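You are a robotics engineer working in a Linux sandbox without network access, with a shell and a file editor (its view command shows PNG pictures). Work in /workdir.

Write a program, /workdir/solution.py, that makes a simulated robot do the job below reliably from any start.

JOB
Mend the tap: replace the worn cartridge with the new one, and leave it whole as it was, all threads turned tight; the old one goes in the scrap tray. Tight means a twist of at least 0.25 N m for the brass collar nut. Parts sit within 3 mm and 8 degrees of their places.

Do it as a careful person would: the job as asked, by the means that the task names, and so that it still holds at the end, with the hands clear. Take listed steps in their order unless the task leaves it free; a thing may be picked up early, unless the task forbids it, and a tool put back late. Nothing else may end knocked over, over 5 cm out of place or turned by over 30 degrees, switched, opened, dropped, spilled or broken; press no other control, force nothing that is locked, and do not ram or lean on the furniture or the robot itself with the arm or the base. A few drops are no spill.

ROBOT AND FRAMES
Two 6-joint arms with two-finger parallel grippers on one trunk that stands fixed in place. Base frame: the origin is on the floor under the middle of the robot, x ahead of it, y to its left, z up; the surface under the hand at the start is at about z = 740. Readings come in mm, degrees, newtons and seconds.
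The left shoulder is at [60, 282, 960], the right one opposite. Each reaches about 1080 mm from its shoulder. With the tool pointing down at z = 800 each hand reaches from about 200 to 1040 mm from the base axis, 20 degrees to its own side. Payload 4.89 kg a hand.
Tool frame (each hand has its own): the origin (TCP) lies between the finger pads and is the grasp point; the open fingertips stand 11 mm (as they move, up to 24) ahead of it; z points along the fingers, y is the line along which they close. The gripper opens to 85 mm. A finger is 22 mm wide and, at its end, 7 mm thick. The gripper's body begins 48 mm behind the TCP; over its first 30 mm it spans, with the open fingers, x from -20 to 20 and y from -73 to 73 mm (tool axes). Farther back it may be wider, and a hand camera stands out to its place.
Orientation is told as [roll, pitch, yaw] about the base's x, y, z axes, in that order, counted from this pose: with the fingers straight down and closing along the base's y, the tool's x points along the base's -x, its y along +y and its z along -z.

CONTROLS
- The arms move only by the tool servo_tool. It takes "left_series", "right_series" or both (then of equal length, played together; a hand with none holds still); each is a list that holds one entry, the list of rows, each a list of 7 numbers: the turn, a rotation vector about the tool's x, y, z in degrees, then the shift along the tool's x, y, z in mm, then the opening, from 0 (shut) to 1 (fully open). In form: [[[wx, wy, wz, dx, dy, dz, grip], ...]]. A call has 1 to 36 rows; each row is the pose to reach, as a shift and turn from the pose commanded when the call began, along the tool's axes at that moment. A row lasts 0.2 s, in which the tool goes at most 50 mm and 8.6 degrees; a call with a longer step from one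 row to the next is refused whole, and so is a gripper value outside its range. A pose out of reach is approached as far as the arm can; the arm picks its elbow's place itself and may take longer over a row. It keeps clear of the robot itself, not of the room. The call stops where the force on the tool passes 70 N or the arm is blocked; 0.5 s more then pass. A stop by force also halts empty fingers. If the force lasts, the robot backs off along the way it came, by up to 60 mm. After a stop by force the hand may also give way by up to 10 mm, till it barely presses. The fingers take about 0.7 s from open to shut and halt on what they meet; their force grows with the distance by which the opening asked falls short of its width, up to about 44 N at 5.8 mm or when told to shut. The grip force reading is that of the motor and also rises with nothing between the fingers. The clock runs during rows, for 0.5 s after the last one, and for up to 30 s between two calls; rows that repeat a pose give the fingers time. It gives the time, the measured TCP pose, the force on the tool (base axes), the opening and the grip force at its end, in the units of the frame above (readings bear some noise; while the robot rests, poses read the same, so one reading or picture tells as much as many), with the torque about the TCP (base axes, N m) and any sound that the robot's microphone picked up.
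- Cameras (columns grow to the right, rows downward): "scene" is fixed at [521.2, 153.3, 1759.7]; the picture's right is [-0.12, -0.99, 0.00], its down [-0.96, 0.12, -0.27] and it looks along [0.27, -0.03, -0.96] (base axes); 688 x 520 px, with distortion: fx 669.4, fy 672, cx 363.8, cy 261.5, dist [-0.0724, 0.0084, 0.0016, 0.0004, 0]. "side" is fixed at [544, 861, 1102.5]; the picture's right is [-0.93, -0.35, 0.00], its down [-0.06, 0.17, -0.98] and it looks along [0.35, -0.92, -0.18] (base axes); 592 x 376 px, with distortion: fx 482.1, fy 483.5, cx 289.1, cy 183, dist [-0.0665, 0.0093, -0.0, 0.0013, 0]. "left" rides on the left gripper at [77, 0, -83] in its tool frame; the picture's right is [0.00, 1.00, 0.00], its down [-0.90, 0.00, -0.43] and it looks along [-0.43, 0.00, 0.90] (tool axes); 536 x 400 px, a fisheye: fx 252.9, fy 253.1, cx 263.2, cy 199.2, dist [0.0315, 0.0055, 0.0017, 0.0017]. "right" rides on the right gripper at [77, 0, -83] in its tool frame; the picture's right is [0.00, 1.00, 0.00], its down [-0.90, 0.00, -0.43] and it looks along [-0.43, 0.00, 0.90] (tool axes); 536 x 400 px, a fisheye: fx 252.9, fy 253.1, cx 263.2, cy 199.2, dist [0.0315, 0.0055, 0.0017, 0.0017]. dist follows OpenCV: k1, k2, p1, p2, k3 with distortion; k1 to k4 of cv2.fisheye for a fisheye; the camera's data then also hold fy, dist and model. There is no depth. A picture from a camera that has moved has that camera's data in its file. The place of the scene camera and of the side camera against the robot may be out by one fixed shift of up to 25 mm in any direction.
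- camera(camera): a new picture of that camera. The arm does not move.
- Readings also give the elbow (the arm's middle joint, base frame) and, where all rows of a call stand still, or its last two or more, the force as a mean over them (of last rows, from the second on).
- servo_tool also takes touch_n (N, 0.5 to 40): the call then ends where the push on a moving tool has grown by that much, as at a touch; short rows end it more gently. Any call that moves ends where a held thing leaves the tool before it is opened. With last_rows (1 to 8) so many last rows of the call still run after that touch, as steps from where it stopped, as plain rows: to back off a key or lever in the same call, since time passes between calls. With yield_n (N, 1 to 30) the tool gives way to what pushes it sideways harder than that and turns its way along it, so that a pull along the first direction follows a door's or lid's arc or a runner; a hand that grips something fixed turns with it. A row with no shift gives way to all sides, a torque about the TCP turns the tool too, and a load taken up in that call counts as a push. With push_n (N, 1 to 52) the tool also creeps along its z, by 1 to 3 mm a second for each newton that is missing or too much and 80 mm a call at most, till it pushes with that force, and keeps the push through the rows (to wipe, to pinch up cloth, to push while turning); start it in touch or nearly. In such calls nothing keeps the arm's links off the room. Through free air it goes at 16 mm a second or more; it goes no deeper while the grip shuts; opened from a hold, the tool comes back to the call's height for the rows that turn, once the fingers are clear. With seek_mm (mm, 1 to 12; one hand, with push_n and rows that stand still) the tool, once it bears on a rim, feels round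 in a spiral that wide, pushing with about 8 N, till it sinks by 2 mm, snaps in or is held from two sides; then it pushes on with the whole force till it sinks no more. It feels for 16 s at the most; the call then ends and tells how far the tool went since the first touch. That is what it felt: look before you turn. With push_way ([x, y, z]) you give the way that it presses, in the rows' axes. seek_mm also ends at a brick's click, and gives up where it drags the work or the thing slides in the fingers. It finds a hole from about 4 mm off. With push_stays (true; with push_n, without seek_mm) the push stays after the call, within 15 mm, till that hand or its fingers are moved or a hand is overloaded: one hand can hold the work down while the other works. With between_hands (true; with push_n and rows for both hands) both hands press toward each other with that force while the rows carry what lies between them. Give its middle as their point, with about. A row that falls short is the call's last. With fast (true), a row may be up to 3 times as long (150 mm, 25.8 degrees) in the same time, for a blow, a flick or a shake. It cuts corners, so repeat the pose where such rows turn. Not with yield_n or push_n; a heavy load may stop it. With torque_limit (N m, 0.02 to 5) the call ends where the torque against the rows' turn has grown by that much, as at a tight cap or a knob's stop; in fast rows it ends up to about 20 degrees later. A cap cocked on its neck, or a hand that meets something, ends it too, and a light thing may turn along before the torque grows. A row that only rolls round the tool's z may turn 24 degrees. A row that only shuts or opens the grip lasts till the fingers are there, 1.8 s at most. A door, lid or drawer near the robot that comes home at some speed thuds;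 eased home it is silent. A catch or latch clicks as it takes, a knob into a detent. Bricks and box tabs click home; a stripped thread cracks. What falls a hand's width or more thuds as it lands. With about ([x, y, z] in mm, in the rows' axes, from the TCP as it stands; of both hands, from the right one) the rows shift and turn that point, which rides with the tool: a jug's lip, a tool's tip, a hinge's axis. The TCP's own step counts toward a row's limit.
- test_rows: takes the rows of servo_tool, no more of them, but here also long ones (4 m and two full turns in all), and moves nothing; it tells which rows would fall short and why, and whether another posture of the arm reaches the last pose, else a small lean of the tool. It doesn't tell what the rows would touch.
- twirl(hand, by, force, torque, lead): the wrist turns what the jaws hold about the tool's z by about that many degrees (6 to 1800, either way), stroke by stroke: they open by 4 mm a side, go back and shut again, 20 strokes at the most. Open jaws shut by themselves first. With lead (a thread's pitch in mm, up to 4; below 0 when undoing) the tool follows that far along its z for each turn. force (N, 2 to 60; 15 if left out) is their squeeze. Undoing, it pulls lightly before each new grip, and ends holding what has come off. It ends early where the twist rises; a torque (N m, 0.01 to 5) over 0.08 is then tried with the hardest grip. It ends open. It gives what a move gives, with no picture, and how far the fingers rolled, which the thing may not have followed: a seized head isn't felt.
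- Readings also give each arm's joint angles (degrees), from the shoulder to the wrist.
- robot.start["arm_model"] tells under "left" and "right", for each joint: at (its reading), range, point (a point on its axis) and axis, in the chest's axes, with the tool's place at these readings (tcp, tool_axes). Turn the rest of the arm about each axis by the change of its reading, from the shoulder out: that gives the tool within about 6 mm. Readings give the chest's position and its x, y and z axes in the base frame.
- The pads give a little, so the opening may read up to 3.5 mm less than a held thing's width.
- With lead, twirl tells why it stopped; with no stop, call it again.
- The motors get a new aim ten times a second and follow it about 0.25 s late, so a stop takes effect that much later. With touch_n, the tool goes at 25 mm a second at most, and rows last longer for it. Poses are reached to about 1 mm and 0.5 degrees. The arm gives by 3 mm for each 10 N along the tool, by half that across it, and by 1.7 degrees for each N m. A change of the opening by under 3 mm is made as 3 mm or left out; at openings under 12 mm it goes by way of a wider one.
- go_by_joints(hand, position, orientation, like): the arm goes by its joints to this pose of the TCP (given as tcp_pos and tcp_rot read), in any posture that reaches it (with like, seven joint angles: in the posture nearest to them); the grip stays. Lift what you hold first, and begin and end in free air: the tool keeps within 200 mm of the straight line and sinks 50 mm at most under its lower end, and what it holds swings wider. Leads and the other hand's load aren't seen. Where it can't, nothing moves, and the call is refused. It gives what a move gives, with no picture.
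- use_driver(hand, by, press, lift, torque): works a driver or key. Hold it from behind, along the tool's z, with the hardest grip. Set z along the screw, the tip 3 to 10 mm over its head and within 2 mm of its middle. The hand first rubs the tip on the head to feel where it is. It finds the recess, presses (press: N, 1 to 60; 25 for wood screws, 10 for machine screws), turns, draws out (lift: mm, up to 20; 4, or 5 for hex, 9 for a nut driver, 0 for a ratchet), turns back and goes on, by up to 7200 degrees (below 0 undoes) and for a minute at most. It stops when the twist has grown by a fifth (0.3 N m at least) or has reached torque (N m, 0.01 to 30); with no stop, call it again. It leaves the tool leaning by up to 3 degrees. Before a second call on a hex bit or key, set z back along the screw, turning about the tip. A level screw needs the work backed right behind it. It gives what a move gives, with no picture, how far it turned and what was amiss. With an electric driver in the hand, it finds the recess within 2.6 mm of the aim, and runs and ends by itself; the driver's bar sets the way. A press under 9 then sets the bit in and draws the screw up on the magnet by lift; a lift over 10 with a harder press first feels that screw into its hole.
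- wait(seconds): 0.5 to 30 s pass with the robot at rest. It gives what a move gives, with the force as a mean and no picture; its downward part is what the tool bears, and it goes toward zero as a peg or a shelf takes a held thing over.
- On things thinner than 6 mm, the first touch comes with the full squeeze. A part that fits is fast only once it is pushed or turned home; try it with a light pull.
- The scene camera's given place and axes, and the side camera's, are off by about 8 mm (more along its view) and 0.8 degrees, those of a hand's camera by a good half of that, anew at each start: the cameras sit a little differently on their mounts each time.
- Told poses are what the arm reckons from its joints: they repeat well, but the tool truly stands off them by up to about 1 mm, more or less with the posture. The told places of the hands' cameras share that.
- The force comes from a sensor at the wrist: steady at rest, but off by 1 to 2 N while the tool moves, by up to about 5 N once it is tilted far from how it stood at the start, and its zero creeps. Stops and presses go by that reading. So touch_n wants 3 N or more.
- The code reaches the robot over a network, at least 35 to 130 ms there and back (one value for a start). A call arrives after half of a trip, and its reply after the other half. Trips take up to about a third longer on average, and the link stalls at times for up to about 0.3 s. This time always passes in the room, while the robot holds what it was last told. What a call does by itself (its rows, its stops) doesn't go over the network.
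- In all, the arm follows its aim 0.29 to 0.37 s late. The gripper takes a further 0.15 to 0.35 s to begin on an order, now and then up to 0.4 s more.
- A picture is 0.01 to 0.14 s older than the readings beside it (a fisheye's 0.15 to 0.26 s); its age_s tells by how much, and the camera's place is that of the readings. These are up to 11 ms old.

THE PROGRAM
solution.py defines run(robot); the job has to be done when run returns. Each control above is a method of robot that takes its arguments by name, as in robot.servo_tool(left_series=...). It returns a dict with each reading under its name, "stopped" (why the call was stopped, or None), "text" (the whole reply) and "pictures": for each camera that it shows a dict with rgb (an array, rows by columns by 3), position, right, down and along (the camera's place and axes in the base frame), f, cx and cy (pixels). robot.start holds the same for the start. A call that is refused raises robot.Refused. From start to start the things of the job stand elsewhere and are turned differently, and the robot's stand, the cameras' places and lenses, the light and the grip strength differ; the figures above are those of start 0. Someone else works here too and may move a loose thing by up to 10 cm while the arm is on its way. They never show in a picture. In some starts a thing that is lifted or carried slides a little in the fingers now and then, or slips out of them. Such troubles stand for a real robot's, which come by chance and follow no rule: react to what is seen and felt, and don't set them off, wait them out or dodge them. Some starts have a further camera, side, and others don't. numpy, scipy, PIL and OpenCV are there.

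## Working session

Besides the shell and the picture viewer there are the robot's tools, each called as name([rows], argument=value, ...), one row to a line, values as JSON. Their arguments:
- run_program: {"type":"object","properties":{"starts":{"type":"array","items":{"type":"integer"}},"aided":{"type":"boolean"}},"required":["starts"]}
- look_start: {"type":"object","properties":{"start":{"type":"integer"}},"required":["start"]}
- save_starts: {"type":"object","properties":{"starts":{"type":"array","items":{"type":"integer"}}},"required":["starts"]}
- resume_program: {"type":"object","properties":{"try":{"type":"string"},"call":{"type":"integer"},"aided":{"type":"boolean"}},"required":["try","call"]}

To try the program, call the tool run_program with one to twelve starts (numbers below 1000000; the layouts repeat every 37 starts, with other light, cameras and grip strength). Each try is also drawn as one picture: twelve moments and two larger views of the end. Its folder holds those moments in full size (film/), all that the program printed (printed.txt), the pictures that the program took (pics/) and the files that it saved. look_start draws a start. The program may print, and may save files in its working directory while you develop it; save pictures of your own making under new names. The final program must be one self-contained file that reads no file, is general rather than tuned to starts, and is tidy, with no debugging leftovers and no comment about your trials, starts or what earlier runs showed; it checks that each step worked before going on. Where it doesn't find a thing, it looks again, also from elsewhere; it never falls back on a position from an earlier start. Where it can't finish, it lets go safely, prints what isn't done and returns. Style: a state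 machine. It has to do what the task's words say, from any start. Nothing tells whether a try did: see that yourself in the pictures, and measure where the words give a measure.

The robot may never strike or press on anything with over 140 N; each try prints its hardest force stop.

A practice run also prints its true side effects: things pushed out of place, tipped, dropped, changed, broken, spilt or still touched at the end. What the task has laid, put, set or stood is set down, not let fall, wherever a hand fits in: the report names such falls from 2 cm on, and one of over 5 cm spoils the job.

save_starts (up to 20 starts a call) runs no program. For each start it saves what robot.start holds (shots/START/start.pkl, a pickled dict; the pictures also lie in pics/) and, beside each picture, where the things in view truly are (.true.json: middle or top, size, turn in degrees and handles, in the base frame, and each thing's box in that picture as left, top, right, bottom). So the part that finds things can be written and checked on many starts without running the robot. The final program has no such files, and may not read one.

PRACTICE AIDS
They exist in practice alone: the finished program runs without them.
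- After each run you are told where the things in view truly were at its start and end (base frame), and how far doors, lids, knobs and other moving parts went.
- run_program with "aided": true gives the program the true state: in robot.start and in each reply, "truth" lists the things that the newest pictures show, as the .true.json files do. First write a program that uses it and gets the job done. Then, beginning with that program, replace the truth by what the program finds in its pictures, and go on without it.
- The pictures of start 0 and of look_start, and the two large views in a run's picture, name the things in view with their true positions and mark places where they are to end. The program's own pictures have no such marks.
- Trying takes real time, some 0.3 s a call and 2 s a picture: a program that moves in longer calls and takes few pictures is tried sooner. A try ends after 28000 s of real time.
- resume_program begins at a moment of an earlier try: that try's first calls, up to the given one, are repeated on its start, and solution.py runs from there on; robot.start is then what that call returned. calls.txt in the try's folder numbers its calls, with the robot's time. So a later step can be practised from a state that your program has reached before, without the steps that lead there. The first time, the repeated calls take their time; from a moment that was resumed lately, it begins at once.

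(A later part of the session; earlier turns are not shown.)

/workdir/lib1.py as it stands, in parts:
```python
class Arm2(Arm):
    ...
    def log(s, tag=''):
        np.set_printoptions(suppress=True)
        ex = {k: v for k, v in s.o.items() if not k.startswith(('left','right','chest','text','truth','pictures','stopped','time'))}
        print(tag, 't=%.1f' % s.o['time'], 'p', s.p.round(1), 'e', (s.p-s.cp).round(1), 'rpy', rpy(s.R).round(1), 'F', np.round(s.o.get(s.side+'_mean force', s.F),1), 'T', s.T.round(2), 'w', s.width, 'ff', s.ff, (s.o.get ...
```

View /workdir/tmp/a.png

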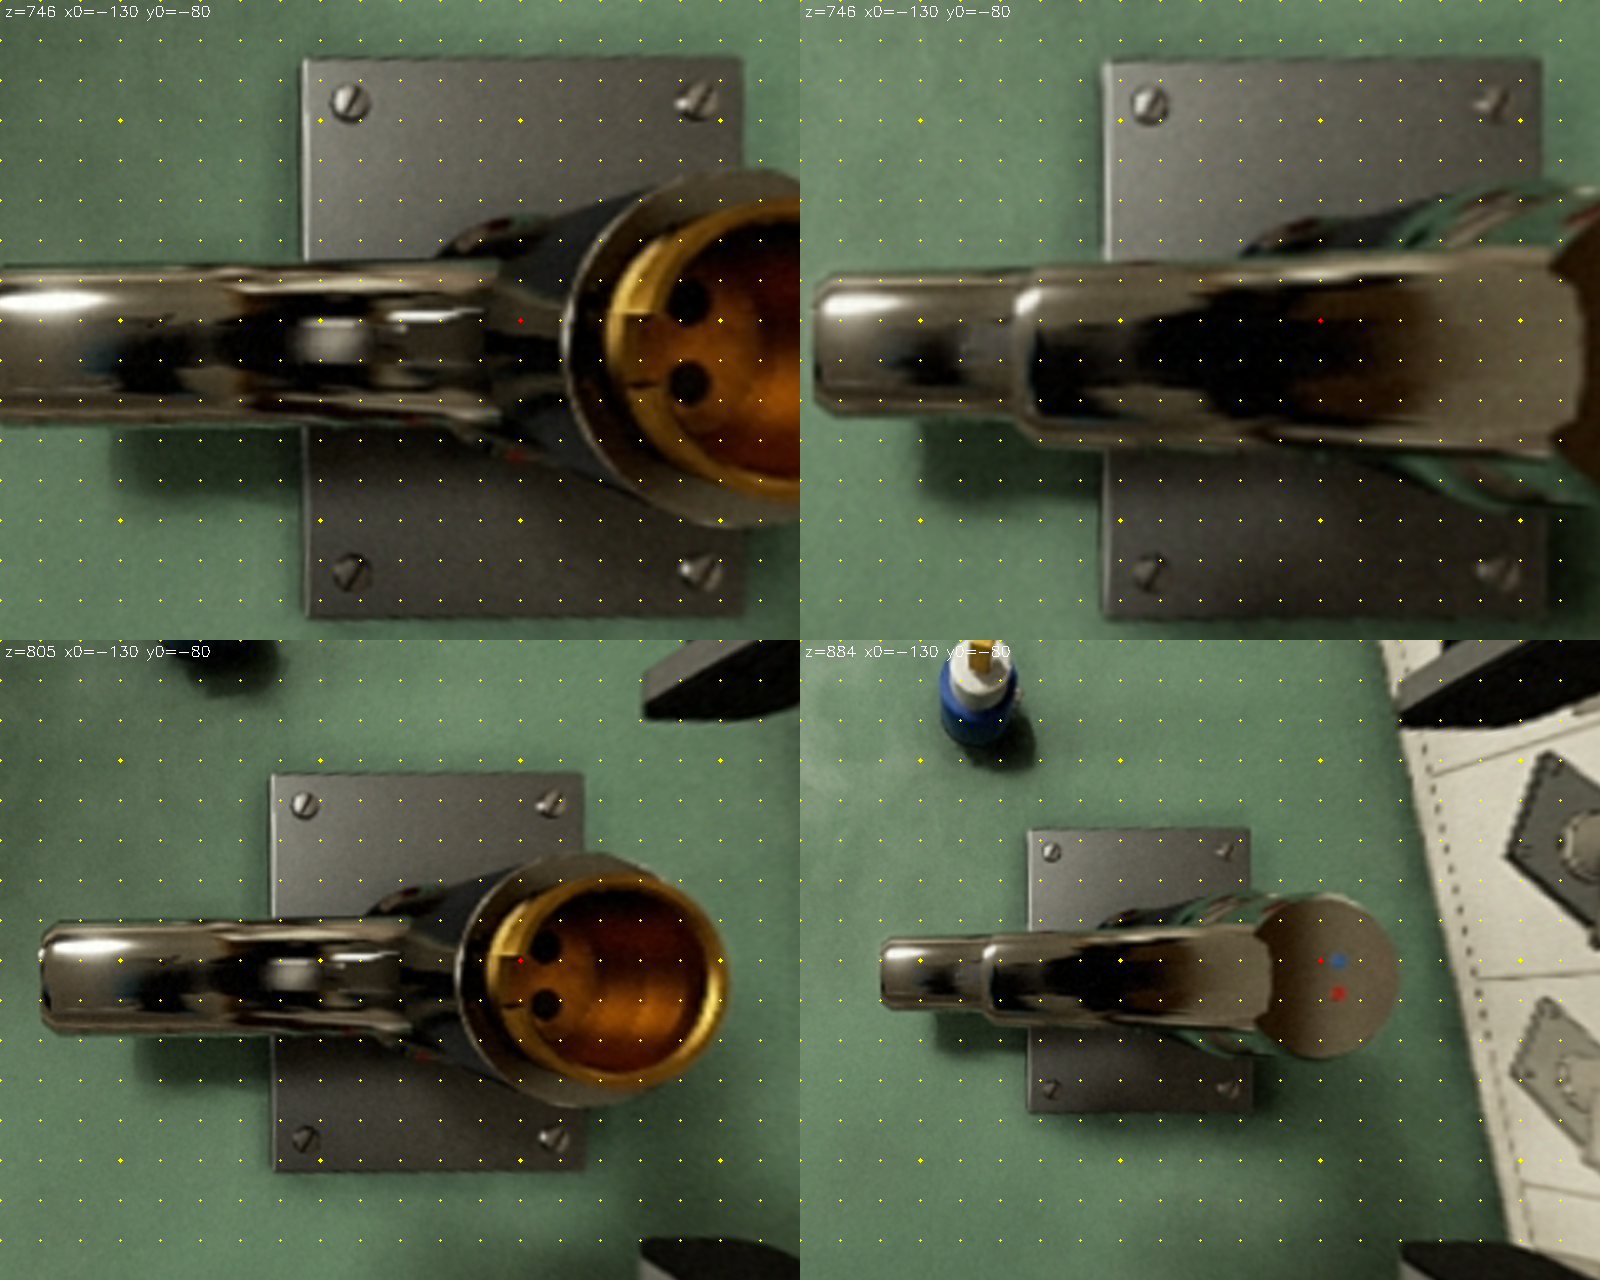

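View /workdir/tmp/b.png

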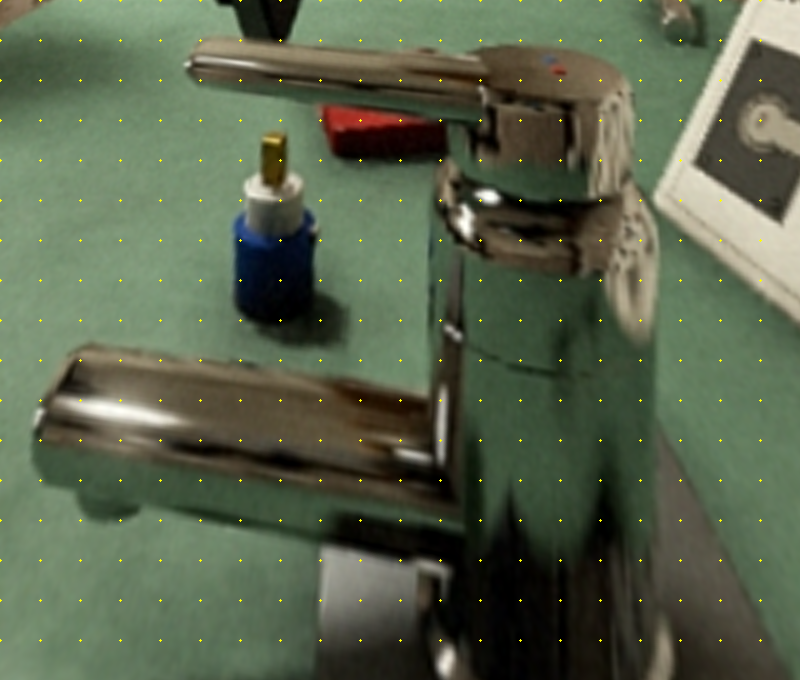

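```bash
cd /workdir; cat > src/00_head.py <<'EOF'
"""Mend a mixer tap: strip it, swap its cartridge and build it up again.

Lengths are in mm, angles in degrees, forces in N.  The frame of a thing stands on
its foot with z up; its spout, handle or lug points along -x.  A hand of the same
yaw thus closes across that feature and has its camera on that side.
"""
import math
from dataclasses import dataclass

import cv2
import numpy as np
from scipy.optimize import least_squares
from scipy.spatial.transform import Rotation

BENCH_Z = 740.0             # rough height of the bench; a touch on the tap gives the true one
UP = np.array([0.0, 0.0, 1.0])


def rotation(axes, angles):
    return Rotation.from_euler(axes, angles, degrees=True).as_matrix()


def wrap(angle, period=360.0):
    return (angle + period / 2) % period - period / 2


def heading(yaw):
    return np.array([math.cos(math.radians(yaw)), math.sin(math.radians(yaw))])


def bearing(vector):
    return math.degrees(math.atan2(vector[1], vector[0]))


def at(xy, z):
    return np.array([xy[0], xy[1], z], float)


def length(vectors):
    return np.linalg.norm(vectors, axis=-1)


def ramp(values, low, high):
    return np.clip((values - low) / (high - low), 0.0, 1.0)


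EOF
cat > src/10_vision.py <<'EOF'
# ---------------------------------------------------------------------------- seeing

def colour_classes(image):
    """How much each pixel is of each colour (0 to 1), judged against the green bench."""
    red, green, blue = cv2.split(image)
    on_bench = (green > 1.02 * np.maximum(red, blue)) & (green > 30)
    bench = np.median(image[on_bench] if on_bench.any() else image.reshape(-1, 3), axis=0)
    red, green, blue = cv2.split((image / np.maximum(bench, 1) + 0.05).astype(np.float32))
    redness, blueness = np.log(red / green), np.log(blue / green)
    classes = {
        "red": ramp(redness, 0.6, 1.1) * ramp(redness + blueness, 0.3, 0.7),
        "blue": ramp(blueness, 0.2, 0.45) * ramp(blueness - redness, 0.1, 0.4),
        "brass": ramp(-blueness, 0.15, 0.45) * ramp(redness, 0.15, 0.3) * ramp(-redness, -1.3, -1.0),
    }
    classes["warm"] = ramp(redness, 0.08, 0.2) * (1 - classes["red"])
    classes["white"] = classes["warm"] * ramp(green, 0.6, 1.1)
    classes["grey"] = classes["warm"] * (1 - classes["brass"])
    classes["bench"] = (1 - ramp(redness, 0.08, 0.2)) * (1 - classes["blue"]) * ramp(green, 0.08, 0.2)
    classes["not red"] = 1 - classes["red"]
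    classes["not brass"] = 1 - classes["brass"]
    return classes


class View:
    """A picture and its camera; trim corrects the camera's told place (mm) and axes (degrees)."""

    def __init__(self, picture, trim=np.zeros(6)):
        self.picture = picture
        self.image = cv2.GaussianBlur(np.asarray(picture["rgb"], np.float32), (0, 0), 0.7)
        self.classes = colour_classes(self.image)
        self.set_trim(trim)

    def set_trim(self, trim):
        told = np.column_stack([self.picture[axis] for axis in ("right", "down", "along")])
        self.position = np.asarray(self.picture["position"]) + told @ trim[:3]
        self.axes = told @ Rotation.from_rotvec(trim[3:], degrees=True).as_matrix()

    def project(self, points):
        """The pixels (column, row) of points of the base frame."""
        lens = self.picture
        local = (points - self.position) @ self.axes
        depth = np.maximum(local[..., 2], 1e-3)
        x, y = local[..., 0] / depth, local[..., 1] / depth
        radius = np.hypot(x, y) + 1e-9
        k = list(lens.get("dist", ())) + [0.0] * 5
        if lens.get("model") == "fisheye":
            angle = np.arctan(radius)
            scale = angle * np.polyval([k[3], k[2], k[1], k[0], 1], angle ** 2) / radius
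            x, y = x * scale, y * scale
        else:
            r2 = np.minimum(radius ** 2, 2.0)
            scale = np.polyval([k[4], k[1], k[0], 1], r2)
            x, y = (x * scale + 2 * k[2] * x * y + k[3] * (r2 + 2 * x * x),
                    y * scale + 2 * k[3] * x * y + k[2] * (r2 + 2 * y * y))
        return np.stack([lens["cx"] + lens["f"] * x, lens["cy"] + lens.get("fy", lens["f"]) * y], -1)

    def colour_at(self, colour, points):
        return sample(self.classes[colour], self.project(points))


def sample(image, pixels):
    """The image's values at a two-dimensional array of pixels; 0 outside of it."""
    return cv2.remap(image, pixels.astype(np.float32), None, cv2.INTER_LINEAR)


def grid(centre, reach, step, z=0.0):
    """Points of a level square about centre."""
    ticks = step * np.arange(-round(reach / step), round(reach / step) + 1)
    x, y = np.meshgrid(centre[0] + ticks, centre[1] + ticks)
    return np.dstack([x, y, np.full(x.shape, z)])


def disc(inner, outer, x0=0.0, y0=0.0):
    return lambda x, y: (np.hypot(x - x0, y - y0) >= inner) & (np.hypot(x - x0, y - y0) <= outer)


def strip(start, end, outer, inner=0.0):
    return lambda x, y: (x >= start) & (x <= end) & (abs(y) <= outer) & (abs(y) >= inner)


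def border(half_x, half_y, width):
    return lambda x, y: abs(np.maximum(abs(x) - half_x, abs(y) - half_y) - width / 2) <= width / 2


@dataclass
class Look:
    """What a thing looks like: level patches (height, shape, colour) within a radius."""
    radius: float
    period: float           # the turn after which it looks the same; 0 if it is round
    patches: list


@dataclass
class Sighting:
    xy: np.ndarray
    yaw: float = 0.0
    score: float = 0.0


TAP_LOOK = Look(125, 360, [
    (6, strip(-52, 52, 67), "warm"), (0, border(60, 75, 12), "bench"),
    (62, strip(-117, -65, 10), "warm"), (145, strip(-80, 15, 9), "warm")])
TRAY_LOOK = Look(115, 180, [(14, strip(-68, 68, 53), "red"), (14, border(73, 58, 12), "not red")])
DOTS_LOOK = Look(12, 360, [
    (23, disc(0, 2, 4, 4), "red"), (23, disc(0, 2, 4, -4), "blue"), (23, disc(3, 5, 4, 4), "not red")])
LEVER_LOOK = Look(100, 360, [
    (23, disc(0, 19), "warm"), (26, strip(-82, -22, 9), "warm"), (15, disc(27, 34), "bench"),
    (24, strip(-85, -35, 23, 16), "bench")])
DOME_LOOK = Look(42, 0, [(28, disc(15, 24), "grey"), (18, disc(31, 40), "bench")])
RING_LOOK = Look(28, 0, [(7, disc(13, 17), "red"), (5, disc(0, 9), "not red"), (5, disc(20, 26), "not red")])
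NUT_LOOK = Look(38, 0, [(17, disc(14, 24), "brass"), (10, disc(28, 36), "bench"), (10, disc(0, 8), "not brass")])
NEW_LOOK = Look(42, 0, [(28, disc(12, 19), "blue"), (51, disc(0, 12), "white"), (25, disc(28, 40), "bench")])
WORN_LOOK = Look(38, 0, [(40, disc(0, 16), "warm"), (68, disc(0, 5), "brass"), (30, disc(25, 36), "bench")])


def match(view, look, centre, reach, step, foot_z, yaws=None, shun=()):
    """The best place of a look within reach of centre, outside the circles (xy, radius) to shun."""
    places = grid(centre, reach + look.radius, step)
    maps = [view.colour_at(colour, places + UP * (foot_z + height)) for height, _, colour in look.patches]
    allowed = np.abs(places[..., :2] - centre).max(axis=-1) <= reach
    for xy, radius in shun:
        allowed &= length(places[..., :2] - xy) > radius
    if yaws is None:
        yaws = np.arange(0, look.period or 1, 7.5)
    best = Sighting(np.array(centre, float))
    for yaw in yaws:
        local = grid((0, 0), look.radius, step) @ rotation("z", yaw)
        score = allowed.astype(np.float32)
        for shares, (_, shape, _) in zip(maps, look.patches):
            kernel = shape(local[..., 0], local[..., 1]).astype(np.float32)
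            score *= np.maximum(cv2.filter2D(shares, -1, kernel / kernel.sum()), 0)
        peak = np.unravel_index(score.argmax(), score.shape)
        mean = float(score[peak]) ** (1 / len(maps))
        if mean > best.score:
            best = Sighting(places[peak][:2], wrap(yaw), mean)
    return best


EOF
cat > tmp/t_scene.py <<'EOF'
exec(open('src/00_head.py').read()+open('src/10_vision.py').read())
import pickle,json,glob,time
def truth(s):
    th={}
    for f in glob.glob(f'shots/{s%37}/pics/*.true.json'):
        for t in json.load(open(f))['things']: th[t['name']]=t
    return th
if __name__=='__main__':
  for s in range(37):
    P=pickle.load(open(f'shots/{s}/start.pkl','rb'))['pictures']; th=truth(s)
    v=View(P['scene']); t0=time.time(); out=f'{s:2d}'
    for nm,look,tr,step in (('tap',TAP_LOOK,th['chrome dome cover'],5),('tray',TRAY_LOOK,th['scrap tray inside'],6),('new',NEW_LOOK,th['new cartridge'],2.5)):
        c=np.array(tr.get('centre',tr.get('top'))[:2])
        m=match(v,look,np.array([700,0]),650,step,740)
        m2=match(v,look,np.array([700,0]),650,step,740,shun=[(c,90)])
        out+=f' | {nm} d={np.round(m.xy-c).astype(int)} dy={wrap(m.yaw-tr["yaw"]-(90 if nm=="tap" else 0),look.period or 1):.0f} {m.score:.2f}/{m2.score:.2f}'
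    print(out,'%.1fs'%(time.time()-t0))
EOF
python3 tmp/t_scene.py
```

```text
 0 | tap d=[  0 -24] dy=0 0.94/0.85 | tray d=[ -4 -39] dy=-2 0.94/0.70 | new d=[ -8 -27] dy=0 0.77/0.29 3.1s
 1 | tap d=[-12   0] dy=0 0.94/0.85 | tray d=[-14  -4] dy=2 0.96/0.57 | new d=[-16  -5] dy=0 0.71/0.34 3.1s
 2 | tap d=[  4 -16] dy=-4 0.95/0.86 | tray d=[  0 -18] dy=-2 0.99/0.57 | new d=[ -3 -14] dy=0 0.77/0.35 3.1s
 3 | tap d=[  4 -12] dy=1 0.94/0.85 | tray d=[  5 -13] dy=0 0.99/0.58 | new d=[  4 -17] dy=0 0.76/0.49 3.1s
 4 | tap d=[3 7] dy=0 0.94/0.81 | tray d=[3 4] dy=1 0.98/0.57 | new d=[2 6] dy=0 0.72/0.29 3.1s
 5 | tap d=[15 41] dy=2 0.95/0.85 | tray d=[14 33] dy=3 0.96/0.61 | new d=[14 35] dy=0 0.82/0.09 2.9s
 6 | tap d=[20 17] dy=-4 0.94/0.85 | tray d=[16 21] dy=-1 0.98/0.62 | new d=[12 22] dy=0 0.74/0.33 3.0s
 7 | tap d=[-5  0] dy=-0 0.96/0.84 | tray d=[-7 -6] dy=1 1.00/0.53 | new d=[-8 -4] dy=0 0.68/0.16 3.0s
 8 | tap d=[12 -5] dy=4 0.93/0.86 | tray d=[ 23 -27] dy=85 0.90/0.63 | new d=[  9 -12] dy=0 0.80/0.26 2.9s
 9 | tap d=[ 4 -1] dy=1 0.93/0.85 | tray d=[-4 -4] dy=-2 0.96/0.55 | new d=[-4 -4] dy=0 0.74/0.09 3.0s
10 | tap d=[-1 18] dy=0 0.95/0.80 | tray d=[-1 11] dy=-2 0.83/0.49 | new d=[-8 11] dy=0 0.64/0.35 3.1s
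11 | tap d=[-1 21] dy=2 0.95/0.85 | tray d=[-2 14] dy=0 0.99/0.57 | new d=[-3 18] dy=0 0.79/0.14 3.0s
12 | tap d=[-1  3] dy=2 0.94/0.83 | tray d=[-4 -4] dy=2 0.93/0.54 | new d=[-6  2] dy=0 0.56/0.24 3.0s
13 | tap d=[ 22 -13] dy=2 0.93/0.85 | tray d=[ 18 -25] dy=-3 0.88/0.61 | new d=[ 18 -16] dy=0 0.74/0.19 3.1s
14 | tap d=[ 13 -23] dy=-1 0.95/0.91 | tray d=[ 13 -23] dy=2 0.99/0.65 | new d=[ 14 -22] dy=0 0.78/0.31 2.9s
15 | tap d=[15 -9] dy=-6 0.94/0.86 | tray d=[11 -2] dy=2 0.98/0.56 | new d=[10 -4] dy=0 0.82/0.22 2.9s
16 | tap d=[8 1] dy=0 0.92/0.86 | tray d=[ 4 -8] dy=-1 1.00/0.56 | new d=[ 4 -8] dy=0 0.78/0.27 3.0s
17 | tap d=[-9  8] dy=-2 0.93/0.85 | tray d=[-7  7] dy=0 0.98/0.59 | new d=[-10   8] dy=0 0.57/0.15 3.0s
18 | tap d=[ -2 -26] dy=2 0.95/0.85 | tray d=[  0 -26] dy=3 0.96/0.66 | new d=[ -4 -28] dy=0 0.75/0.06 2.9s
19 | tap d=[28 15] dy=1 0.93/0.85 | tray d=[25 10] dy=0 0.96/0.64 | new d=[14  8] dy=0 0.68/0.10 3.0s
20 | tap d=[7 2] dy=-2 0.96/0.84 | tray d=[1 0] dy=-1 0.83/0.50 | new d=[6 6] dy=0 0.76/0.11 3.1s
21 | tap d=[15  7] dy=0 0.94/0.86 | tray d=[12  2] dy=2 0.98/0.54 | new d=[6 4] dy=0 0.79/0.12 2.9s
22 | tap d=[21  4] dy=2 0.95/0.85 | tray d=[20  4] dy=3 0.98/0.59 | new d=[16  3] dy=0 0.75/0.19 2.9s
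23 | tap d=[14 -7] dy=-2 0.94/0.85 | tray d=[21 -4] dy=1 0.98/0.55 | new d=[14 -4] dy=0 0.76/0.10 3.0s
24 | tap d=[-6  0] dy=0 0.95/0.85 | tray d=[-8  1] dy=-2 0.98/0.55 | new d=[-10   1] dy=0 0.71/0.19 3.0s
25 | tap d=[ 6 -7] dy=4 0.93/0.83 | tray d=[-1 -9] dy=-3 0.93/0.55 | new d=[  2 -13] dy=0 0.67/0.24 2.9s
26 | tap d=[  4 -10] dy=-4 0.96/0.89 | tray d=[ 1 -6] dy=-3 0.95/0.54 | new d=[ 3 -6] dy=0 0.69/0.33 3.1s
27 | tap d=[12 -5] dy=2 0.95/0.85 | tray d=[ 18 -13] dy=2 0.97/0.59 | new d=[ 5 -8] dy=0 0.80/0.24 3.0s
28 | tap d=[15 11] dy=-2 0.95/0.85 | tray d=[15 11] dy=-4 0.97/0.57 | new d=[12  9] dy=0 0.76/0.11 2.9s
29 | tap d=[16 -5] dy=-6 0.94/0.85 | tray d=[ 6 -2] dy=0 0.97/0.57 | new d=[10  0] dy=0 0.78/0.27 3.0s
30 | tap d=[ 13 -18] dy=-4 0.94/0.80 | tray d=[ 14 -16] dy=0 0.97/0.64 | new d=[  8 -12] dy=0 0.69/0.31 3.0s
31 | tap d=[-17  -1] dy=-3 0.94/0.85 | tray d=[-15   7] dy=-2 0.97/0.57 | new d=[-22   4] dy=0 0.73/0.34 3.0s
32 | tap d=[ 2 10] dy=-1 0.93/0.84 | tray d=[ 0 10] dy=2 0.99/0.58 | new d=[ 2 10] dy=0 0.69/0.34 3.0s
33 | tap d=[  0 -17] dy=4 0.94/0.84 | tray d=[  5 -15] dy=0 0.99/0.55 | new d=[  0 -20] dy=0 0.59/0.40 3.1s
34 | tap d=[2 8] dy=-3 0.95/0.86 | tray d=[-2 17] dy=-2 0.99/0.60 | new d=[-6 12] dy=0 0.82/0.41 3.0s
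35 | tap d=[ 7 19] dy=-0 0.94/0.85 | tray d=[ 3 18] dy=-3 0.97/0.59 | new d=[-2 18] dy=0 0.76/0.33 3.1s
36 | tap d=[-5 -6] dy=0 0.96/0.83 | tray d=[-3 -4] dy=-0 0.98/0.55 | new d=[-10  -6] dy=0 0.44/0.30 3.0s
```

```bash
cd /workdir; python3 - <<'EOF'
s=open('src/10_vision.py').read()
s=s.replace('''def strip(start, end, outer, inner=0.0):
    return lambda x, y: (x >= start) & (x <= end) & (abs(y) <= outer) & (abs(y) >= inner)
''','''def strip(start, end, half_width, y0=0.0):
    return lambda x, y: (x >= start) & (x <= end) & (abs(y - y0) <= half_width)
''')
s=s.replace('''    (6, strip(-52, 52, 67), "warm"), (0, border(60, 75, 12), "bench"),
    (62, strip(-117, -65, 10), "warm"), (145, strip(-80, 15, 9), "warm")])''','''    (6, strip(-52, 52, 67), "warm"), (62, strip(-117, -65, 10), "warm"), (145, strip(-80, 15, 9), "warm"),
    (0, strip(60, 72, 75), "bench"), (0, strip(-72, -60, 75), "bench"),
    (0, strip(-60, 60, 6, 81), "bench"), (0, strip(-60, 60, 6, -81), "bench")])''')
s=s.replace('''(24, strip(-85, -35, 23, 16), "bench")])''','''(24, strip(-85, -35, 4, 20), "bench"), (24, strip(-85, -35, 4, -20), "bench")])''')
s+='''def arc(radius, z, start=0.0, end=360.0, x0=0.0, y0=0.0):
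    """An edge: rows of a point and a second point just beside it, about 1 mm apart."""
    count = max(12, round(radius * math.radians(end - start)))
    angles = np.radians(np.linspace(start, end, count, endpoint=False))[:, None] + [0.0, 0.01]
    return np.dstack([x0 + radius * np.cos(angles), y0 + radius * np.sin(angles), np.full(angles.shape, z)])


def line(start, end, spacing=1.0):
    start, end = np.array(start, float), np.array(end, float)
    shares = np.linspace(0, 1, round(length(end - start) / spacing))[:, None] + [0.0, 0.001]
    return start + shares[..., None] * (end - start)


def outline(half_x, half_y, z, spacing):
    x, y = 0.8 * half_x, 0.8 * half_y
    return np.vstack([line((side * half_x, -y, z), (side * half_x, y, z), spacing) for side in (-1, 1)]
                     + [line((-x, side * half_y, z), (x, side * half_y, z), spacing) for side in (-1, 1)])


def edge_normals(view, edges):
    pixels = view.project(edges)
    tangents = pixels[:, 1] - pixels[:, 0]
    return pixels[:, 0], tangents[:, ::-1] * [1, -1] / length(tangents)[:, None]


def contrast(view, pixels, normals):
    return length(sample(view.image, pixels + 0.6 * normals) - sample(view.image, pixels - 0.6 * normals))


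def trace(view, placed, start, spread, reaches=(4.0, 2.5, 1.5)):
    """Fit the edges placed(values) to the picture, from start +- spread.

    Gives the values and the share of the edges that the picture bears out.
    """
    start = values = np.array(start, float)
    for reach in reaches:
        pixels, normals = edge_normals(view, placed(values))
        steps = np.arange(-reach, reach + 0.01, 0.1)
        strength = contrast(view, pixels[:, None] + steps[:, None] * normals[:, None], normals[:, None])
        best = (strength * (1 - 0.3 * (steps / reach) ** 2)).argmax(axis=1)
        found = pixels + steps[best, None] * normals
        weights = ramp(strength[np.arange(len(best)), best], 3, 15) * (abs(steps[best]) < reach - 0.15)

        def misses(trial):
            return ((view.project(placed(trial)[:, 0]) - found) * normals).sum(axis=1)

        values = least_squares(lambda trial: np.r_[weights * misses(trial), 0.5 * (trial - start) / spread],
                               values, loss="cauchy", f_scale=reach / 3).x
    return values, float(np.mean((weights > 0.3) & (abs(misses(values)) < 0.8)))


def trace_upright(view, edges, guess, foot_z, turn=5.0):
    """Sharpen the sighting of a thing that stands upright at a known height."""
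    def placed(values):
        return edges @ rotation("z", values[2]).T + at(values[:2], foot_z)

    values, share = trace(view, placed, [*guess.xy, guess.yaw], np.array([3.0, 3.0, turn]))
    return Sighting(values[:2], values[2], share)


'''
open('src/10_vision.py','w').write(s)
EOF
cat > tmp/t_dim.py <<'EOF'
exec(open('src/00_head.py').read()+open('src/10_vision.py').read())
import pickle
np.set_printoptions(suppress=True,precision=2)
ims=[]
for n,look,z,r in (('lever',LEVER_LOOK,23,19.5),('dome',DOME_LOOK,31.5,14),('ring',RING_LOOK,8,17),('nut',NUT_LOOK,17,13),('worn',WORN_LOOK,36,17.5),('new',NEW_LOOK,36,17.5),('new',NEW_LOOK,51,12.5),('new',NEW_LOOK,70,4.8)):
    d=pickle.load(open(f'runs/010_start3/lay_{n}.pkl','rb')); v=View(d['pic'])
    m=match(v,look,v.position[:2],40,1,740)
    vals,sh=trace(v,lambda q:arc(1,0)*[q[2],q[2],1]+at(q[:2],740+z) if 0 else arc(r,0)*(q[2]/r)+at(q[:2],740+z),[*m.xy,r],np.array([3,3,3.]))
    print(n,m,vals,sh)
    im=sample(d['pic']['rgb'][...,::-1].copy(),v.project(grid(vals[:2],30,1/7,740+z)))
    for k in range(-25,26,5): cv2.line(im,(210+k*7,206),(210+k*7,214),(0,255,255)); cv2.line(im,(206,210+k*7),(214,210+k*7),(0,255,255))
    ims.append(im)
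cv2.imwrite('tmp/a.png',np.vstack([np.hstack(ims[:4]),np.hstack(ims[4:])]))
EOF
python3 tmp/t_dim.py; python3 tmp/t_scene.py | cut -c1-42 | paste - - -
```

```text
lever Sighting(xy=array([636.3, 292.1]), yaw=np.float64(0.0), score=0.7013231619172806) [634.18 292.85  19.95] 0.17886178861788618
dome Sighting(xy=array([722. , 289.4]), yaw=np.float64(0.0), score=0.9263759907789366) [721.66 289.53  13.95] 0.8295454545454546
ring Sighting(xy=array([721.9, 398.3]), yaw=np.float64(0.0), score=0.998315578209671) [721.86 398.08  17.91] 1.0
nut Sighting(xy=array([623.9, 399.2]), yaw=np.float64(0.0), score=0.9851893993688523) [622.75 397.54  13.51] 1.0
worn Sighting(xy=array([621.2, 498.1]), yaw=np.float64(0.0), score=0.9812029767317034) [621.82 497.17  16.86] 0.5545454545454546
new Sighting(xy=array([533.8,  24.3]), yaw=np.float64(0.0), score=0.7435975797140089) [533.19  23.75  17.44] 0.8454545454545455
new Sighting(xy=array([533.8,  24.3]), yaw=np.float64(0.0), score=0.7435975797140089) [533.37  24.22  12.78] 1.0
new Sighting(xy=array([533.8,  24.3]), yaw=np.float64(0.0), score=0.7435975797140089) [532.92  24.06   4.86] 0.7333333333333333
 0 | tap d=[  5 -24] dy=0 0.91/0.78 | tray	 1 | tap d=[-12   0] dy=0 0.89/0.80 | tray	 2 | tap d=[  4 -16] dy=-4 0.93/0.80 | tra
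 3 | tap d=[  4 -12] dy=1 0.91/0.70 | tray	 4 | tap d=[8 7] dy=0 0.92/0.79 | tray d=[	 5 | tap d=[15 41] dy=2 0.94/0.69 | tray d
 6 | tap d=[20 17] dy=-4 0.92/0.79 | tray 	 7 | tap d=[-5  0] dy=-0 0.94/0.70 | tray 	 8 | tap d=[12 -5] dy=4 0.89/0.70 | tray d
 9 | tap d=[ 4 -1] dy=1 0.91/0.80 | tray d	10 | tap d=[-1 18] dy=0 0.93/0.71 | tray d	11 | tap d=[ 4 21] dy=2 0.91/0.79 | tray d
12 | tap d=[-1  3] dy=2 0.91/0.69 | tray d	13 | tap d=[ 27 -13] dy=2 0.90/0.79 | tray	14 | tap d=[ 13 -23] dy=-1 0.92/0.87 | tra
15 | tap d=[15  1] dy=2 0.91/0.78 | tray d	16 | tap d=[8 1] dy=0 0.89/0.73 | tray d=[	17 | tap d=[-9  8] dy=-2 0.90/0.71 | tray 
18 | tap d=[ -2 -26] dy=2 0.93/0.82 | tray	19 | tap d=[28 15] dy=1 0.88/0.65 | tray d	20 | tap d=[7 2] dy=-2 0.93/0.68 | tray d=
21 | tap d=[15  7] dy=0 0.91/0.70 | tray d	22 | tap d=[21  4] dy=2 0.94/0.79 | tray d	23 | tap d=[14 -7] dy=-2 0.90/0.84 | tray 
24 | tap d=[-6  5] dy=0 0.91/0.78 | tray d	25 | tap d=[ 6 -7] dy=4 0.92/0.67 | tray d	26 | tap d=[  9 -10] dy=-4 0.94/0.89 | tra
27 | tap d=[12 -5] dy=2 0.92/0.80 | tray d	28 | tap d=[15 11] dy=-2 0.92/0.69 | tray 	29 | tap d=[16  0] dy=174 0.90/0.72 | tray
30 | tap d=[ 18 -18] dy=-4 0.89/0.78 | tra	31 | tap d=[-17   4] dy=4 0.90/0.81 | tray	32 | tap d=[ 2 10] dy=-1 0.89/0.71 | tray 
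33 | tap d=[  5 -17] dy=4 0.92/0.82 | tray	34 | tap d=[7 8] dy=-3 0.94/0.81 | tray d=	35 | tap d=[ 7 19] dy=-0 0.91/0.76 | tray 
36 | tap d=[-5 -6] dy=0 0.95/0.81 | tray d		
```

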